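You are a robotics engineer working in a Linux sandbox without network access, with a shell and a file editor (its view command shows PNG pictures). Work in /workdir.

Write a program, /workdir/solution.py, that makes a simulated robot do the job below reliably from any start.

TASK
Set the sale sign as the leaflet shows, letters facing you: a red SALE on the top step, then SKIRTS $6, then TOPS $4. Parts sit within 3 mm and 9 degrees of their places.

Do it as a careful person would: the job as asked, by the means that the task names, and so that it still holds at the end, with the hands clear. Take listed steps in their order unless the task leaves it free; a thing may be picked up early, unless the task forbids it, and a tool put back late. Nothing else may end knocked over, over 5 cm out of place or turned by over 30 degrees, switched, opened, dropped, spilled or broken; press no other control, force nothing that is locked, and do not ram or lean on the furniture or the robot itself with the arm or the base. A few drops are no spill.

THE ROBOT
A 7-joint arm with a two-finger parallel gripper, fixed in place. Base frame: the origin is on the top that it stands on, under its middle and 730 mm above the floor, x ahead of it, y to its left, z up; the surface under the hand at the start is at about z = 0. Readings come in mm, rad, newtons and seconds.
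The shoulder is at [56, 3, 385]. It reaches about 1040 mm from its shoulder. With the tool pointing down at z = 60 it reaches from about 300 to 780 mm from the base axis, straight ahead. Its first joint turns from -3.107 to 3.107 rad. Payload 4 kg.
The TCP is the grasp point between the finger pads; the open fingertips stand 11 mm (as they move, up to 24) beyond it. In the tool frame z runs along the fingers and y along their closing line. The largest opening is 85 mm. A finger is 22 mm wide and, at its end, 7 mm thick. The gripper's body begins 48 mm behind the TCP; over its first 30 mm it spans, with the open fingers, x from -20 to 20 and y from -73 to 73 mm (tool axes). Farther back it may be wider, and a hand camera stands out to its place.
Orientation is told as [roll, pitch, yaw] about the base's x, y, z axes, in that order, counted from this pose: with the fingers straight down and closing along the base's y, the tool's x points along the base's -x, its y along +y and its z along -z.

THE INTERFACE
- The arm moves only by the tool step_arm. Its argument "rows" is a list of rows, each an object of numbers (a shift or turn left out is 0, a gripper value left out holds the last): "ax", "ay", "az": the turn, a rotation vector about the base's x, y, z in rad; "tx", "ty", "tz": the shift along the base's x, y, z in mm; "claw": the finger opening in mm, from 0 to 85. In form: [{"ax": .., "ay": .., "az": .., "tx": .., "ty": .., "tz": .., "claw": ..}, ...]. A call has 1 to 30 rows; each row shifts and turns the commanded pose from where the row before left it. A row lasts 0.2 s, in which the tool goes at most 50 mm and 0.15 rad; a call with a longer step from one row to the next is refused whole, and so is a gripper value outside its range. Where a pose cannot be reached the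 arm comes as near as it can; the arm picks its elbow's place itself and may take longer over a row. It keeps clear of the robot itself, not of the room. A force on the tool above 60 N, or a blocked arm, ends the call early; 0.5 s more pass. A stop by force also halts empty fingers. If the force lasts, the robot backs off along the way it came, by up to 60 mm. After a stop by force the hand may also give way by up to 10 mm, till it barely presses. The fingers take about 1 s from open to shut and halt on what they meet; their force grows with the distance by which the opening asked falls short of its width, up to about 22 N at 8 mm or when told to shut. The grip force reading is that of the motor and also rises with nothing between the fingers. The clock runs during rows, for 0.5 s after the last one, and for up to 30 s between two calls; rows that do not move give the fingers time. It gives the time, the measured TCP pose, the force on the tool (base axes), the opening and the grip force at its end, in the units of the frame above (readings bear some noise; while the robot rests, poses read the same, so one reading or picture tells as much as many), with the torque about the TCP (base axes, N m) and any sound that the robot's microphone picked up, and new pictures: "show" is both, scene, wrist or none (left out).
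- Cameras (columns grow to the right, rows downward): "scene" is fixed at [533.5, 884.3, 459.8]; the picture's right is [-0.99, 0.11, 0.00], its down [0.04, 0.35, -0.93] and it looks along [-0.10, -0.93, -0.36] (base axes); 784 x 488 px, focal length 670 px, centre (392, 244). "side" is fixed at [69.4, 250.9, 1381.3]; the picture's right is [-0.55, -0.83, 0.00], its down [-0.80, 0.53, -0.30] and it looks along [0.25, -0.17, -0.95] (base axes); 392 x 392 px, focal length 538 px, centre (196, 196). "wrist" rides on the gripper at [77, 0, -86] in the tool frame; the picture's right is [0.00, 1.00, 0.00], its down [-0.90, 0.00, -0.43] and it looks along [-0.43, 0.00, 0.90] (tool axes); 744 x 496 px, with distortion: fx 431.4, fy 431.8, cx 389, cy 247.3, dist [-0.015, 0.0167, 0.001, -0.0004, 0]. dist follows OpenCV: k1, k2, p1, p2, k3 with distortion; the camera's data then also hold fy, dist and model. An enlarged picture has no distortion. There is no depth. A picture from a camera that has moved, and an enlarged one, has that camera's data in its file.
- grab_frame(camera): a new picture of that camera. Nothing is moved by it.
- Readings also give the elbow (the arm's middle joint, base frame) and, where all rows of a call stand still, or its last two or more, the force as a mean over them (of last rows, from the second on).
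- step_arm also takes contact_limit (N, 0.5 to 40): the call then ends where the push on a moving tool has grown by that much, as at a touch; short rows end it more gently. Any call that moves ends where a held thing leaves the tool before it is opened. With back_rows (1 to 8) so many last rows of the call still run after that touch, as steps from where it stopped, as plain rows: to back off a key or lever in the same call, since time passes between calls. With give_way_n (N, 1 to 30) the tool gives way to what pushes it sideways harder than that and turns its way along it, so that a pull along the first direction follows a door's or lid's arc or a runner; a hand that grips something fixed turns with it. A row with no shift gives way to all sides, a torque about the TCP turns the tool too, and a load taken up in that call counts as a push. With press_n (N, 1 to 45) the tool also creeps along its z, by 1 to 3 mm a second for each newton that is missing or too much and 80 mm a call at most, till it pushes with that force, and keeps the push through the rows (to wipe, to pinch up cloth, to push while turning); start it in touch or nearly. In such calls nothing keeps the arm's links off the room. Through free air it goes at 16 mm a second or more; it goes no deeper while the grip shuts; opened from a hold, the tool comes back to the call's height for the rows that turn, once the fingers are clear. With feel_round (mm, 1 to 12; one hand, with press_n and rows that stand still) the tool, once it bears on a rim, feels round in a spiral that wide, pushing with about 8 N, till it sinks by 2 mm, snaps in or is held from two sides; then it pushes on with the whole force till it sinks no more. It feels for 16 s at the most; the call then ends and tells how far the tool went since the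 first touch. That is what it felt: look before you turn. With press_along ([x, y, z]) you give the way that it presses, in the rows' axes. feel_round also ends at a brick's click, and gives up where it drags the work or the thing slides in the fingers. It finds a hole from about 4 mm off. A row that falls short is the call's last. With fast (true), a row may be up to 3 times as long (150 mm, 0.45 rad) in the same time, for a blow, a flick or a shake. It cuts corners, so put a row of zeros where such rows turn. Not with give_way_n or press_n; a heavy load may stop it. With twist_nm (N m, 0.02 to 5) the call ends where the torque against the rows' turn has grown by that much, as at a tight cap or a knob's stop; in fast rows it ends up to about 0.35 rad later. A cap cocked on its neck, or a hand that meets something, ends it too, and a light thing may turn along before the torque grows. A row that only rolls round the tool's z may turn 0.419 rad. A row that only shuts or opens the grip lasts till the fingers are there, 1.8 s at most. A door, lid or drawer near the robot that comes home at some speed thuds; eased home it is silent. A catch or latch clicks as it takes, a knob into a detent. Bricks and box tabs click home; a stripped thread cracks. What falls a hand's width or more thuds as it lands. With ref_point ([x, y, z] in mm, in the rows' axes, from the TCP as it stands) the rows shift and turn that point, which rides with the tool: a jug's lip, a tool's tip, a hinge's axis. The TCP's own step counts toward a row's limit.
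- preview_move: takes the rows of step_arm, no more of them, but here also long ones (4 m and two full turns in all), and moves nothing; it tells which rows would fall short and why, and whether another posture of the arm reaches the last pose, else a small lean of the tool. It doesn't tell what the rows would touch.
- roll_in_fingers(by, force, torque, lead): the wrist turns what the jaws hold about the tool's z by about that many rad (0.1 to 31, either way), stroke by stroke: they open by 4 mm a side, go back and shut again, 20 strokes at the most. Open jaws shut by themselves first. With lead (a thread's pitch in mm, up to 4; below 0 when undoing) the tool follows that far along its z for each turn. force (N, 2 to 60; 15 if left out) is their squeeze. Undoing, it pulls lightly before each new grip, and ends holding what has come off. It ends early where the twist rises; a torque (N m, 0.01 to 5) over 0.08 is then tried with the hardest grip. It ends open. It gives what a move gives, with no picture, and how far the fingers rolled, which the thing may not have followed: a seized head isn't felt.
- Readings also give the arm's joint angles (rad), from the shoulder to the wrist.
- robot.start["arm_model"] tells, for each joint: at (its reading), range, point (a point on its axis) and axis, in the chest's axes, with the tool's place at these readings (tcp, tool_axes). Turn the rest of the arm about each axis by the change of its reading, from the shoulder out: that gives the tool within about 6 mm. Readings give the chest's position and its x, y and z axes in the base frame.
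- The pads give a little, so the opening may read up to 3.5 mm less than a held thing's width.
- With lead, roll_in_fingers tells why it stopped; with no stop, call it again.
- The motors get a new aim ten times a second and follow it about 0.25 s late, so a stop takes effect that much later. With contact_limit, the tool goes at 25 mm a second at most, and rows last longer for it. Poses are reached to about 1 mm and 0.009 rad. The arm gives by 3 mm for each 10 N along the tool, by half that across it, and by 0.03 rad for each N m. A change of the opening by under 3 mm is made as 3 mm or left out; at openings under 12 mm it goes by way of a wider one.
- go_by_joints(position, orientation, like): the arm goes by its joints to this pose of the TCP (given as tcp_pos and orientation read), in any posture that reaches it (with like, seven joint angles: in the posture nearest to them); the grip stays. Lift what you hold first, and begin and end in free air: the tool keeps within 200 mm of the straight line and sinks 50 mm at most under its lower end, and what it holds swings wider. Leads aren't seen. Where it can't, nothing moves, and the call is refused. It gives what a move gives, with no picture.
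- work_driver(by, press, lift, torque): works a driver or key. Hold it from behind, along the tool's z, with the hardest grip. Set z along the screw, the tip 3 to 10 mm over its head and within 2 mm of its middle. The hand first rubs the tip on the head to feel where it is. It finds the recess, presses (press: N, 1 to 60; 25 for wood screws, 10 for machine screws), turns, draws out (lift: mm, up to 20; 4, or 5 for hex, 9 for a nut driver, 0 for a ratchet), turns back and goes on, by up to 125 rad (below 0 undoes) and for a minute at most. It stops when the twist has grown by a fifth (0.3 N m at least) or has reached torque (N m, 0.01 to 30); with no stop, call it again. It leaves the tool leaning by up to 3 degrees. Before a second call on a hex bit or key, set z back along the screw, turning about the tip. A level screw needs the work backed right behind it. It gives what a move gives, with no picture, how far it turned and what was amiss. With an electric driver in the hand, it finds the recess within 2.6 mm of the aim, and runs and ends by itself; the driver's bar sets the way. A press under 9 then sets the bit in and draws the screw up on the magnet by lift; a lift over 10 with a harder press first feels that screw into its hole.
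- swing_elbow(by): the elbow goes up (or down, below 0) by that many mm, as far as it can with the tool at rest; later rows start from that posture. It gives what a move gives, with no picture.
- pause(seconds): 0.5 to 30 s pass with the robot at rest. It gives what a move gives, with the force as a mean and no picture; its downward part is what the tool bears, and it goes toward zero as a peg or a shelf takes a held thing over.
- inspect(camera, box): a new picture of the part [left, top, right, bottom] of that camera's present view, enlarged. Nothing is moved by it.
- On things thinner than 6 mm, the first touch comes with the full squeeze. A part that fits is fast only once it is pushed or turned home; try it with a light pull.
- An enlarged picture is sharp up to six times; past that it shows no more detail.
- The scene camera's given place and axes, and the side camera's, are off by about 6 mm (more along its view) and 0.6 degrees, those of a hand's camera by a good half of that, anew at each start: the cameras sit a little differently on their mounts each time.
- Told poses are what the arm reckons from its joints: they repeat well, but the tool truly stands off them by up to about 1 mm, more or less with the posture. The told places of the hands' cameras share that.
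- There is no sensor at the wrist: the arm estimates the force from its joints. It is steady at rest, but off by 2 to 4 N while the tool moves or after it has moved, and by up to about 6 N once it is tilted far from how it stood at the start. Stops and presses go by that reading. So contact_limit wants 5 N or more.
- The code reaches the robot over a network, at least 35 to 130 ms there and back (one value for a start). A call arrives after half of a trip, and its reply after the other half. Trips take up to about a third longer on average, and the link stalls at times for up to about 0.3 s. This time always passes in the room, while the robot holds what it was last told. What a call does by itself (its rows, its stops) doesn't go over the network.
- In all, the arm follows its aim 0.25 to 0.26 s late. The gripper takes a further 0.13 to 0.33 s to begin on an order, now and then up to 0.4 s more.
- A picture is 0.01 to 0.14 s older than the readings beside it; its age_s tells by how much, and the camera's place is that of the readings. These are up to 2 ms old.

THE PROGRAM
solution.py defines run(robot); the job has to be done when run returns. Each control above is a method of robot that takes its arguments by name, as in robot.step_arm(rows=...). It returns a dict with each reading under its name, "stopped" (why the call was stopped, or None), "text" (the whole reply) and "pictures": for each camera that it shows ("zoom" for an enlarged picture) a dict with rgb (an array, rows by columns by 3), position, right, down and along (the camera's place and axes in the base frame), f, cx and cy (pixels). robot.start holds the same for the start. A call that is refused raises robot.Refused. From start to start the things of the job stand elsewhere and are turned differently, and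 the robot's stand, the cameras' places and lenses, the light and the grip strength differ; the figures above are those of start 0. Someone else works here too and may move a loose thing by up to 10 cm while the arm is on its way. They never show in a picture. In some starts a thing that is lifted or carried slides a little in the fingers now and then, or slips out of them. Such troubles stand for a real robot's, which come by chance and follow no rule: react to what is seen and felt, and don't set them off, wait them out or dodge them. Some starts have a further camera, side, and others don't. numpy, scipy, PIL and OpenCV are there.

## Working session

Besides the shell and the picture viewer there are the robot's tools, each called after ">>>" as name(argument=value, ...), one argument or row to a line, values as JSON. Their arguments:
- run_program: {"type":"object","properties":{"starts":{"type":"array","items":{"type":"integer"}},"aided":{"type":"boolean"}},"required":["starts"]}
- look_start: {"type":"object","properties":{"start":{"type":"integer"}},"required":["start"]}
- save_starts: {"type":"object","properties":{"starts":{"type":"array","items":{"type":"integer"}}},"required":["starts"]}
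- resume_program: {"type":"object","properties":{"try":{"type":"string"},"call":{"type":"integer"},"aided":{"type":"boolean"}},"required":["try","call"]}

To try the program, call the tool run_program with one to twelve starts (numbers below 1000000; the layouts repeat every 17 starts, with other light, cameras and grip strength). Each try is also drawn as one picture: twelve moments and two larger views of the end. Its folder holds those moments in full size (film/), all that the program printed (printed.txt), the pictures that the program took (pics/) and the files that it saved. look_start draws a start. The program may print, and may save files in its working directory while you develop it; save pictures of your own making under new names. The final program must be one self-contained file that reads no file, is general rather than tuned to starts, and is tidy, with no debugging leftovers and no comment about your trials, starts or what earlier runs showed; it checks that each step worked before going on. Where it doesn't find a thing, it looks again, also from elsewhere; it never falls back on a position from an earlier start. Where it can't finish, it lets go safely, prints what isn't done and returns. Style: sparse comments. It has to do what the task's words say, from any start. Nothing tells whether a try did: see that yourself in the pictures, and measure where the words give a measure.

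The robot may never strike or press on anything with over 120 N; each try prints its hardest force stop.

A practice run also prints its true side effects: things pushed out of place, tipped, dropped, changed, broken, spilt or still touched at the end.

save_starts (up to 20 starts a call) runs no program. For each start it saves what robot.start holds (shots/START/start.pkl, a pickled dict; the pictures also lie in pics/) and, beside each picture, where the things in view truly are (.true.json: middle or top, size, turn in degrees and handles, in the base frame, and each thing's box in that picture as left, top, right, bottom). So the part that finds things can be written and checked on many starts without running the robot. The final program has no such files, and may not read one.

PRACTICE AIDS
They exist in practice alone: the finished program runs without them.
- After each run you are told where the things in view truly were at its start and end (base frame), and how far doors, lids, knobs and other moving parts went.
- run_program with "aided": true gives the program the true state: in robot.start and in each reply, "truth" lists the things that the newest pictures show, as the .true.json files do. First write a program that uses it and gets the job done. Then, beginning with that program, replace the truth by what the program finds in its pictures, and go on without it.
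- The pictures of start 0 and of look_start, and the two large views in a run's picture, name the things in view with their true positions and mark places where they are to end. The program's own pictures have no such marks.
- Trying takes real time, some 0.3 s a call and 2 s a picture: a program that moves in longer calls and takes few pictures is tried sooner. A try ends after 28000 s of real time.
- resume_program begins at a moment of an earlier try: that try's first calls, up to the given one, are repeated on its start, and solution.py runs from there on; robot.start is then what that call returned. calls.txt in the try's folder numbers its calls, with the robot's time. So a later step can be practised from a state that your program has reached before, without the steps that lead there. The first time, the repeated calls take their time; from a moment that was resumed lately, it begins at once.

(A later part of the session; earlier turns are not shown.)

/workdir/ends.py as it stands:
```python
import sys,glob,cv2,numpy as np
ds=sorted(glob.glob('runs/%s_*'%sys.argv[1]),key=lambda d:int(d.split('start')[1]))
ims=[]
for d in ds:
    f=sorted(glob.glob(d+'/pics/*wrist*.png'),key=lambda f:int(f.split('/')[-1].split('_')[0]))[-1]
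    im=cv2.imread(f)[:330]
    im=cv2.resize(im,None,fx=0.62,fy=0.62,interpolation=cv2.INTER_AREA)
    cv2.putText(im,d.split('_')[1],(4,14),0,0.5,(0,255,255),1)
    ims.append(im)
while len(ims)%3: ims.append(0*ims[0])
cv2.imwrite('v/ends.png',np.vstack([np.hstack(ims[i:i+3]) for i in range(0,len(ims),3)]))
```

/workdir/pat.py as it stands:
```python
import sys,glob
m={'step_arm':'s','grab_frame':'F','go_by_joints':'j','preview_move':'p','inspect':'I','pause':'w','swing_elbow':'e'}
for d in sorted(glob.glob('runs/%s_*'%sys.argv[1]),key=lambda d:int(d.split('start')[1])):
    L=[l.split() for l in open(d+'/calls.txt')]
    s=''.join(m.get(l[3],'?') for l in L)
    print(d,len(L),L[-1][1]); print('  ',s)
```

```bash
cd /workdir && python ends.py 044 >/dev/null && python pat.py 044; for d in runs/044_*; do echo $d $(cat $d/printed.txt); done
```

```text
runs/044_start166 338 535.4
   sFsjFjjjjFjjjjFjjFjjpFsssFssjpFssssjpFsssFssjjpFssssjjpFsssFssjjpFssssjjpFsssFssjpFssssjpFsssFssjpFssssjpFsssFssjpFssssjpFsssFssjpFssssjpFsssFssjpFssssjpFsssFssjpFssssjpFsssFssjpFssssjpFsssFssjjpFssssjpFsssFssjpFssssjpFsssFssjjpFssssjjpFsssFssjjpFssssjpFsssFssjpFssssjjpFsssFssjjpFssssjpFsssFssjjpFssssjpFsssFssjpFssssjjpFsssFssjpFssssjjF
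runs/044_start167 323 511.2
   sFsjFjjjFjjjjFjjpFsssFssjjpFssssjjpFsssFssjjpFssssjjpFsssFssjjpFssssjjpFsssFssjpFssssjjpFsssFssjjpFssssjpFsssFssjpFssssjpFsssFssjpFssssjpFsssFssjpFssssjpFsssFssjpFssssjpFsssFssjpFssssjpFsssFssjjpFssssjpFsssFssjpFssssjpFsssFssjjpFssssjjpFsssFssjjpFssssjpFsssFssjjpFssssjjpFsssFssjjpFssssjpFsssFssjpFssssjjpFsssFssjpFssssjjjF
runs/044_start168 329 535.9
   sFsjjjjjjjjFjjjjjFjjjjFjFjjpFsssFssjjpFssssjpFsssFssjjpFssssjjpFsssFssjjpFssssjjpFsssFssjjpFssssjpFsssFssjpFssssjpFsssFssjpFssssjpFsssFssjpFssssjpFsssFssjpFssssjpFsssFssjpFssssjpFsssFssjpFssssjpFsssFssjjpFssssjpFsssFssjpFssssjpFsssFssjjpFssssjjpFsssFssjjpFssssjpFsssFssjpFssssjjpFsssFssjjpFssssjpFsssFssjpFssssjpFsssFssjpFssssjjF
runs/044_start169 335 550.1
   sFsjjjjjjjFjjjFjjjjFjjpFsssFssjjpFssssjjpFsssFssjjpFssssjjpFsssFssjpFssssjpFsssFssjpFssssjjpFsssFssjjpFssssjpFsssFssjpFssssjpFsssFssjpFssssjjpFsssFssjjpFssssjpFsssFssjpFssssjpFsssFssjpFssssssjjpFsssFssjjpFssssjjpFsssFssjjpFssssjpFsssFssjjpFssssjjpFsssFssjjpFssssjpFsssFssjjpFssssjjpFsssFssjjpFssssjjpFsssFssjpFssssjpFsssFssjpFssssjjjjF
runs/044_start170 373 627.2
   sFsjjFjjjjjjjjFjFjFjFjFjjjjFjjjpjjpjjpFsssFssjjpFssssjjpFsssFssjjpFssssjpFsssFssjjpFssssjpFsssFssjpFssssjpFsssFssjpFssssjpFsssFssjjpFssssjjpFsssFssjjpFssssjpFsssFssjpFssssjpFsssFssjpFssssjpFsssFssjpFssssjjpFsssFssjjpFssssjjpFsssFssjpFssssjjpFsssFssjjpFssssjjjjpFsssFssjpFssssssssjpFsssFssjpFssssssssjjpFsssFssjjpFssssjjjpFsssFssjpFssssjjpFsssFssjjpFssssjjpFsssFssjjpFssssjF
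runs/044_start171 351 664.8
   jjsFsjjjjjFjjjjjjjFjjjjjFjjpFsssFssjjpFssssjjpFsssFssjjpFssssjjpFsssFssjjpFssssjjpFsssFssjjpFssssjpFsssFssjpFssssjjpFsssFssjjpFssssjjpFsssFssjjpFssssjpFsssFssjpFssssjpFsssFssjpFssssjjpFsssFssjjpFssssjpFsssFssjjpFssssjpFsssFssjjjjpFssssjjjpFsssFssjjjpFssssjjjjpFsssFssjjpFssssjpFsssFssjjpFssssjjjpFsssFssjjjpFssssjjpFsssFssjjpFssssjjpFsssFssjjpFssssjjF
runs/044_start172 320 499.1
   sFsjFjjjFjjjjFjjpFsssFssjjpFssssjpFsssFssjjpFssssjjpFsssFssjpFssssjpFsssFssjpFssssjjpFsssFssjjpFssssjpFsssFssjpFssssjpFsssFssjpFssssjpFsssFssjjpFssssjpFsssFssjpFssssjpFsssFssjpFssssjpFsssFssjjpFssssjpFsssFssjpFssssjpFsssFssjjpFssssjjpFsssFssjjpFssssjpFsssFssjjpFssssjpFsssFssjjpFssssjpFsssFssjpFssssjpFsssFssjpFssssjjjjF
runs/044_start173 323 544.6
   sFsjjjjjjjFjjjFjjjjFjjpFsssFssjjpFssssjjpFsssFssjjpFssssjjpFsssFssjpFssssjpFsssFssjpFssssjpFsssFssjpFssssjpFsssFssjpFssssjpFsssFssjpFssssjpFsssFssjpFssssjpFsssFssjpFssssjpFsssFssjpFssssjpFsssFssjpFssssjpFsssFssjpFssssjpFsssFssjjpFssssjjpFsssFssjjpFssssjpFsssFssjjpFssssjjpFsssFssjjpFssssjjpFsssFssjpFssssjpFsssFssjpFssssjjF
runs/044_start174 328 540.8
   sFsjjjjjjjjFjjjjFjjjjFjjjpFsssFssjjpFssssjjpFsssFssjpFssssjjpFsssFssjjpFssssjjpFsssFssjjpFssssjpFsssFssjpFssssjpFsssFssjpFssssjpFsssFssjjpFssssjpFsssFssjpFssssjpFsssFssjpFssssjpFsssFssjpFssssjpFsssFssjjpFssssjpFsssFssjpFssssjpFsssFssjjpFssssjjpFsssFssjjpFssssjpFsssFssjpFssssjpFsssFssjjpFssssjpFsssFssjpFssssjjpFsssFssjpFssssjjF
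runs/044_start175 329 529.7
   sFsjjFjjjFjjjjjFjjjjpFsssFssjjpFssssjjpFsssFssjjpFssssjjpFsssFssjjpFssssjjpFsssFssjpFssssssjjpFsssFssjjpFssssjpFsssFssjpFssssjpFsssFssjpFssssjpFsssFssjpFssssjpFsssFssjpFssssjpFsssFssjpFssssjpFsssFssjjpFssssjpFsssFssjpFssssjpFsssFssjjpFssssjjpFsssFssjjpFssssjpFsssFssjjpFssssjjpFsssFssjjpFssssjpFsssFssjpFssssjpFsssFssjpFssssjjFjF
runs/044_start176 423 792.8
   sFsjjFjjjFjjjjFjjpFsssFssjjpFssssjjpFsssFssjjpFssssjjpFsssFssjjpFssssjjpFsssFssjpFssssjjpFsssFssjjpFssssjpFsssFssjpFssssjpFsssFssjpFssssjjpFsssFssjjpFssssjpFsssFssjpFssssjpFsssFssjpFssssjpFsssFssjjpFssssjpFsssFssjpFssssjpFsssFssjjpFssjFjFjjFjjFjjFjjFjFjjFjFjjpssssssjjjjFjjFjjFjjFjFjjFjFjjpssssssjjpsssssjjFjjFjFjpssssFssjjpFssssjjpFsssFssjjpFssssjpFsssFssjjpFssssjjpFsssFssjjpFssssjpFsssFssjpFssssjjpFsssFssjjjjpFssssjjjjF
runs/044_start177 357 634.1
   sFsjjjjjFjjjjFjjjjjFjjpFsssFssjjpFssssjjpFsssFssjjpFssssjjpFsssFssjjpFssssjjpFsssFssjpFssssjpFsssFssjpFssssjpFsssFssjpFssssjpFsssFssjpFssssjpFsssFssjpFssssjpFsssFssjpFssssjpFsssFssjpFssssjpFsssFssjpFssssjpFsssFssjpFssssjpFsssFssjjpFssssjjpFsssFssjjpFssssjpFsssFssjjpFssssjjpFsssFssjjpFssssjpFsssFssjpFssssjpFsssFssjjFjFjFjjjFjjFjjFjFjFjjFjpssssFssjpFssssjjF
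runs/044_start166
runs/044_start167
runs/044_start168
runs/044_start169
runs/044_start170
runs/044_start171
runs/044_start172
runs/044_start173
runs/044_start174
runs/044_start175
runs/044_start176
runs/044_start177
```

View /workdir/v/ends.png

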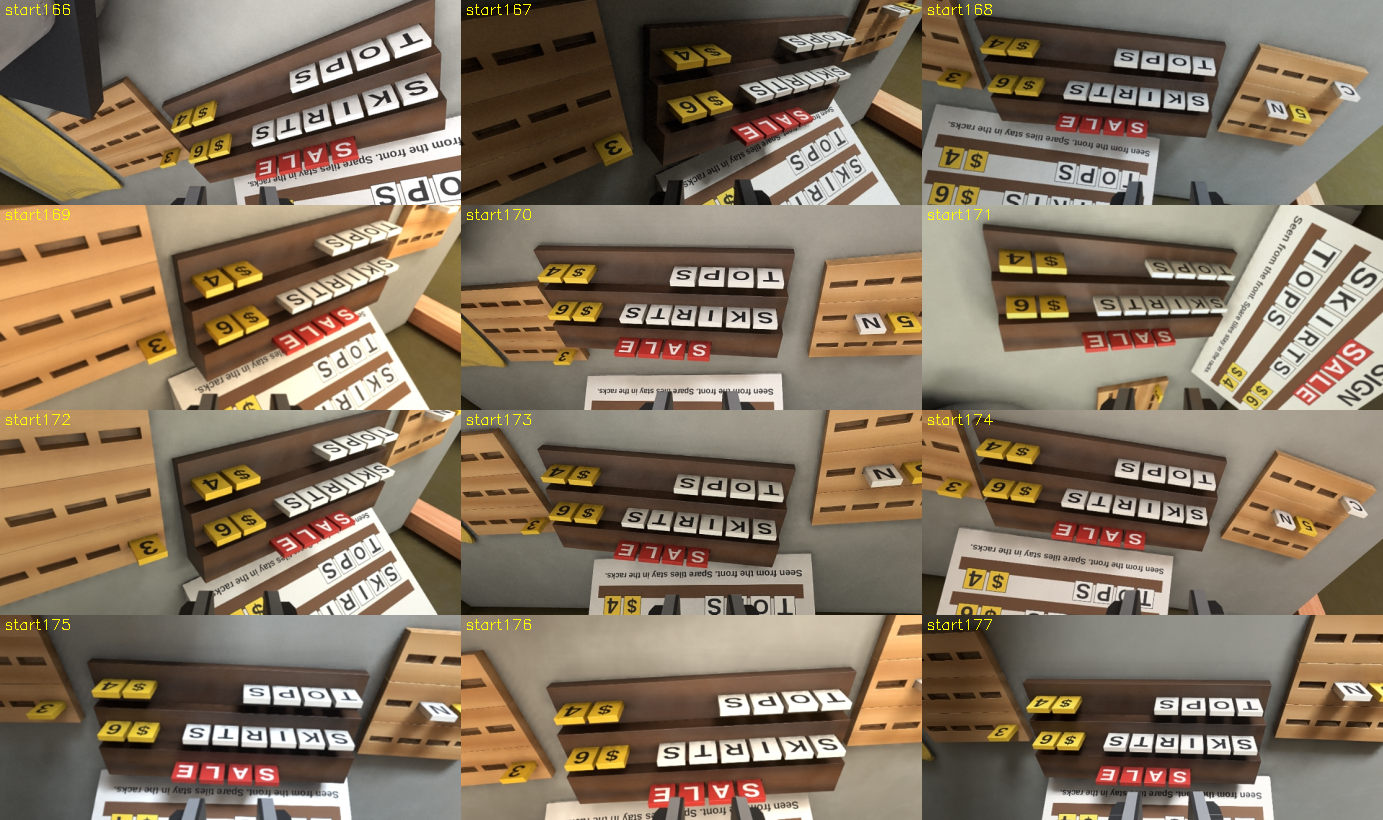

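```bash
cd /workdir && cat > t91.py <<'E'
import sys,cv2,glob,numpy as np
def frames(s,lo,hi,k):
    f=sorted(glob.glob(f'runs/044_start{s}/pics/*_wrist.png'),key=lambda f:int(f.split('/')[-1].split('_')[0]))
    n=[int(x.split('/')[-1].split('_')[0]) for x in f]
    print(s,[x for x in n if lo<=x<=hi])
frames(176,255,400,0); frames(177,350,420,0)
E
python t91.py
```

```text
176 [255, 258, 259, 261, 263, 269, 270, 274, 276, 279, 282, 286, 289, 291, 295, 297, 313, 316, 319, 323, 325, 328, 330, 352, 355, 358, 365, 371, 372, 374, 376, 380, 381, 382, 384, 390, 391, 392, 395, 398, 399, 400]
177 [352, 353, 354, 356, 362, 364, 366, 371, 374, 377, 379, 381, 385, 392, 397, 398, 400, 402, 405]
```

```bash
cd /workdir && cat > t90.py <<'E'
import sys,cv2,numpy as np
sets=[(176,[269,270,274,297,313,330,352,365,371]),(177,[356,362,364,385,392,397])]
ims=[]
for s,ns in sets:
    for n in ns:
        im=cv2.imread(f'runs/044_start{s}/pics/{n:03d}_wrist.png')
        im=(255*(im/255)**.7).astype(np.uint8)
        im=cv2.resize(im,None,fx=.6,fy=.6,interpolation=cv2.INTER_AREA)
        cv2.putText(im,f'{s}:{n}',(5,18),0,.6,(0,255,0),2); ims.append(im)
cv2.imwrite('v/a.png',np.vstack([np.hstack(ims[i:i+3]) for i in range(0,len(ims),3)]))
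E
python t90.py; cmp solution.py runs/044_start177/solution.py && echo same; grep -n "open(\|truth\|imwrite\|pickle\|#" solution.py | head -40
```

```text
same
11:# The sign, top step first: (colour, glyph, step, mm to the right of the block's middle).
19:# Sizes in mm. In the frame of a tile or a holder x runs to the reader's right, y away from the reader.
117:# Balls that cover the hand: x, y, z in the tool frame and radius.
458:# The tiles' typeface: 18 rows of 16 cells, each 1.4 mm square, centred 29.3 mm above the foot.
1054:    # Finding the block and the racks
1136:    # From slot to slot
1299:    # Getting back a tile that went astray
1423:    # The job
```

View /workdir/v/a.png

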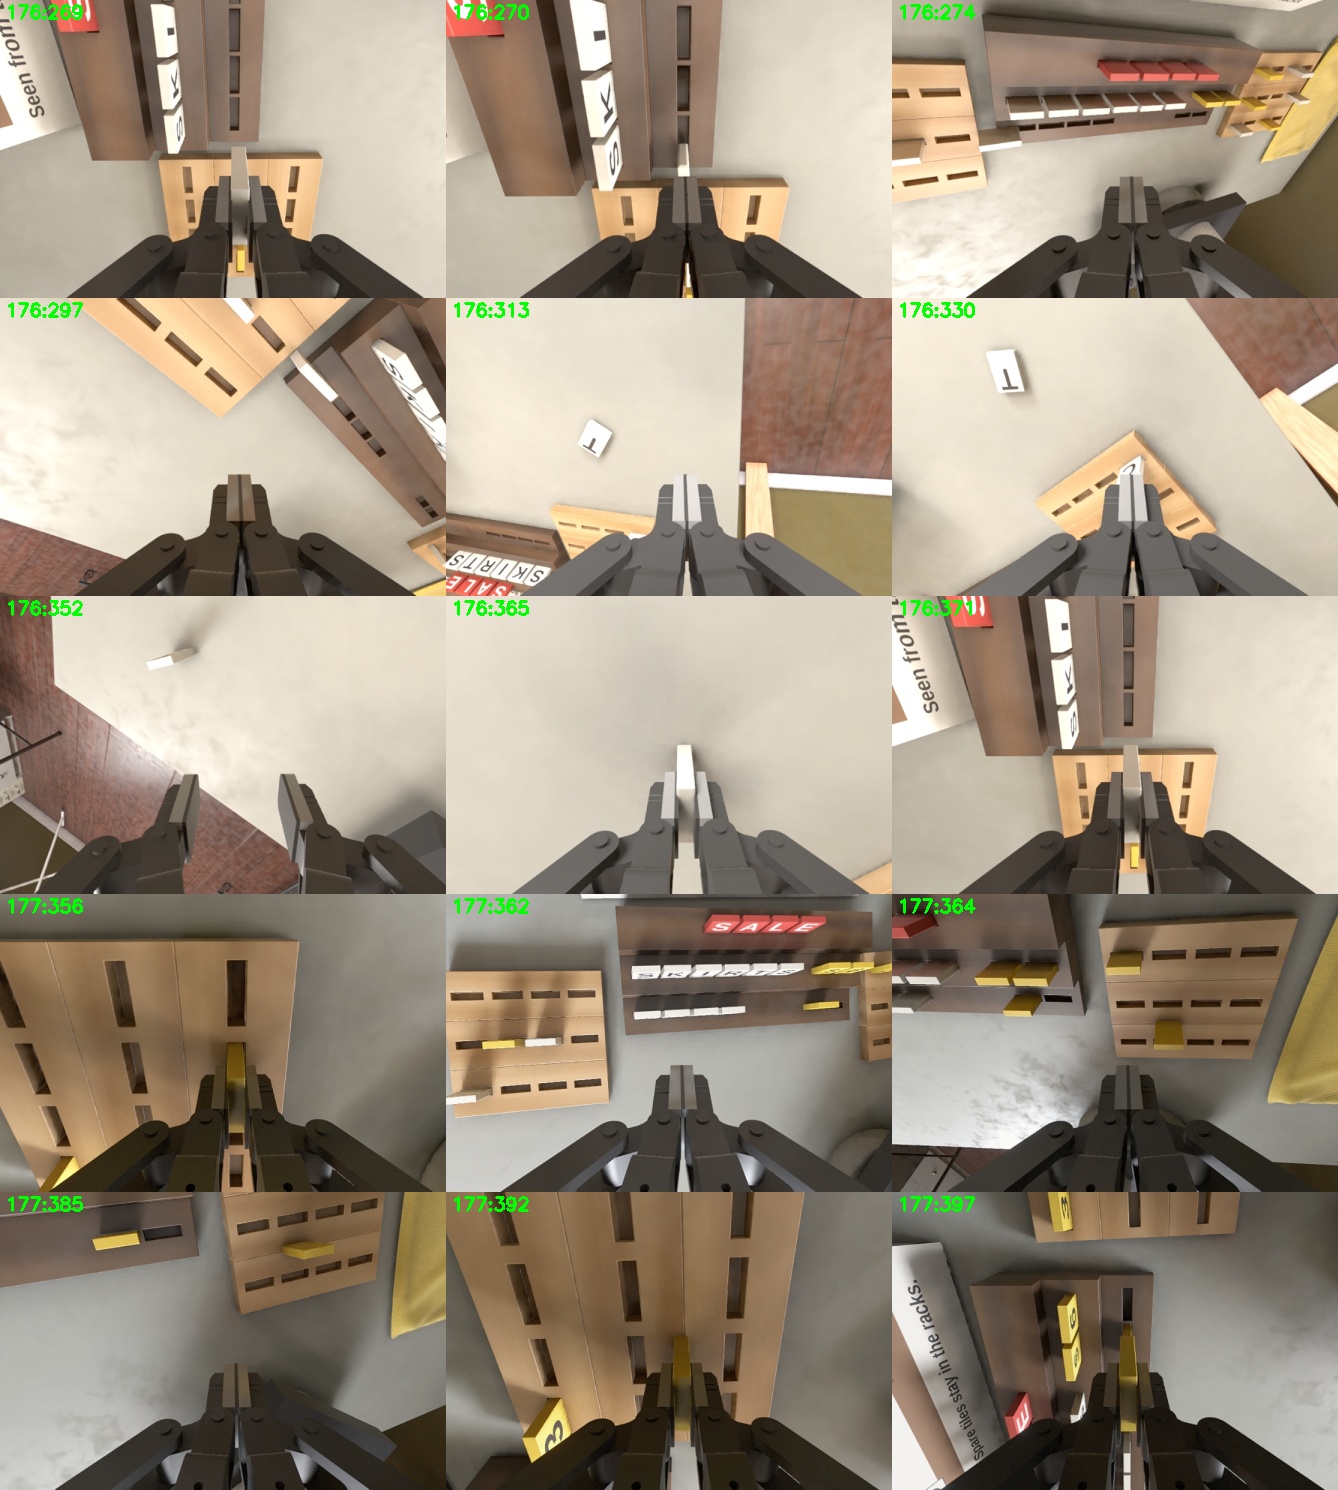

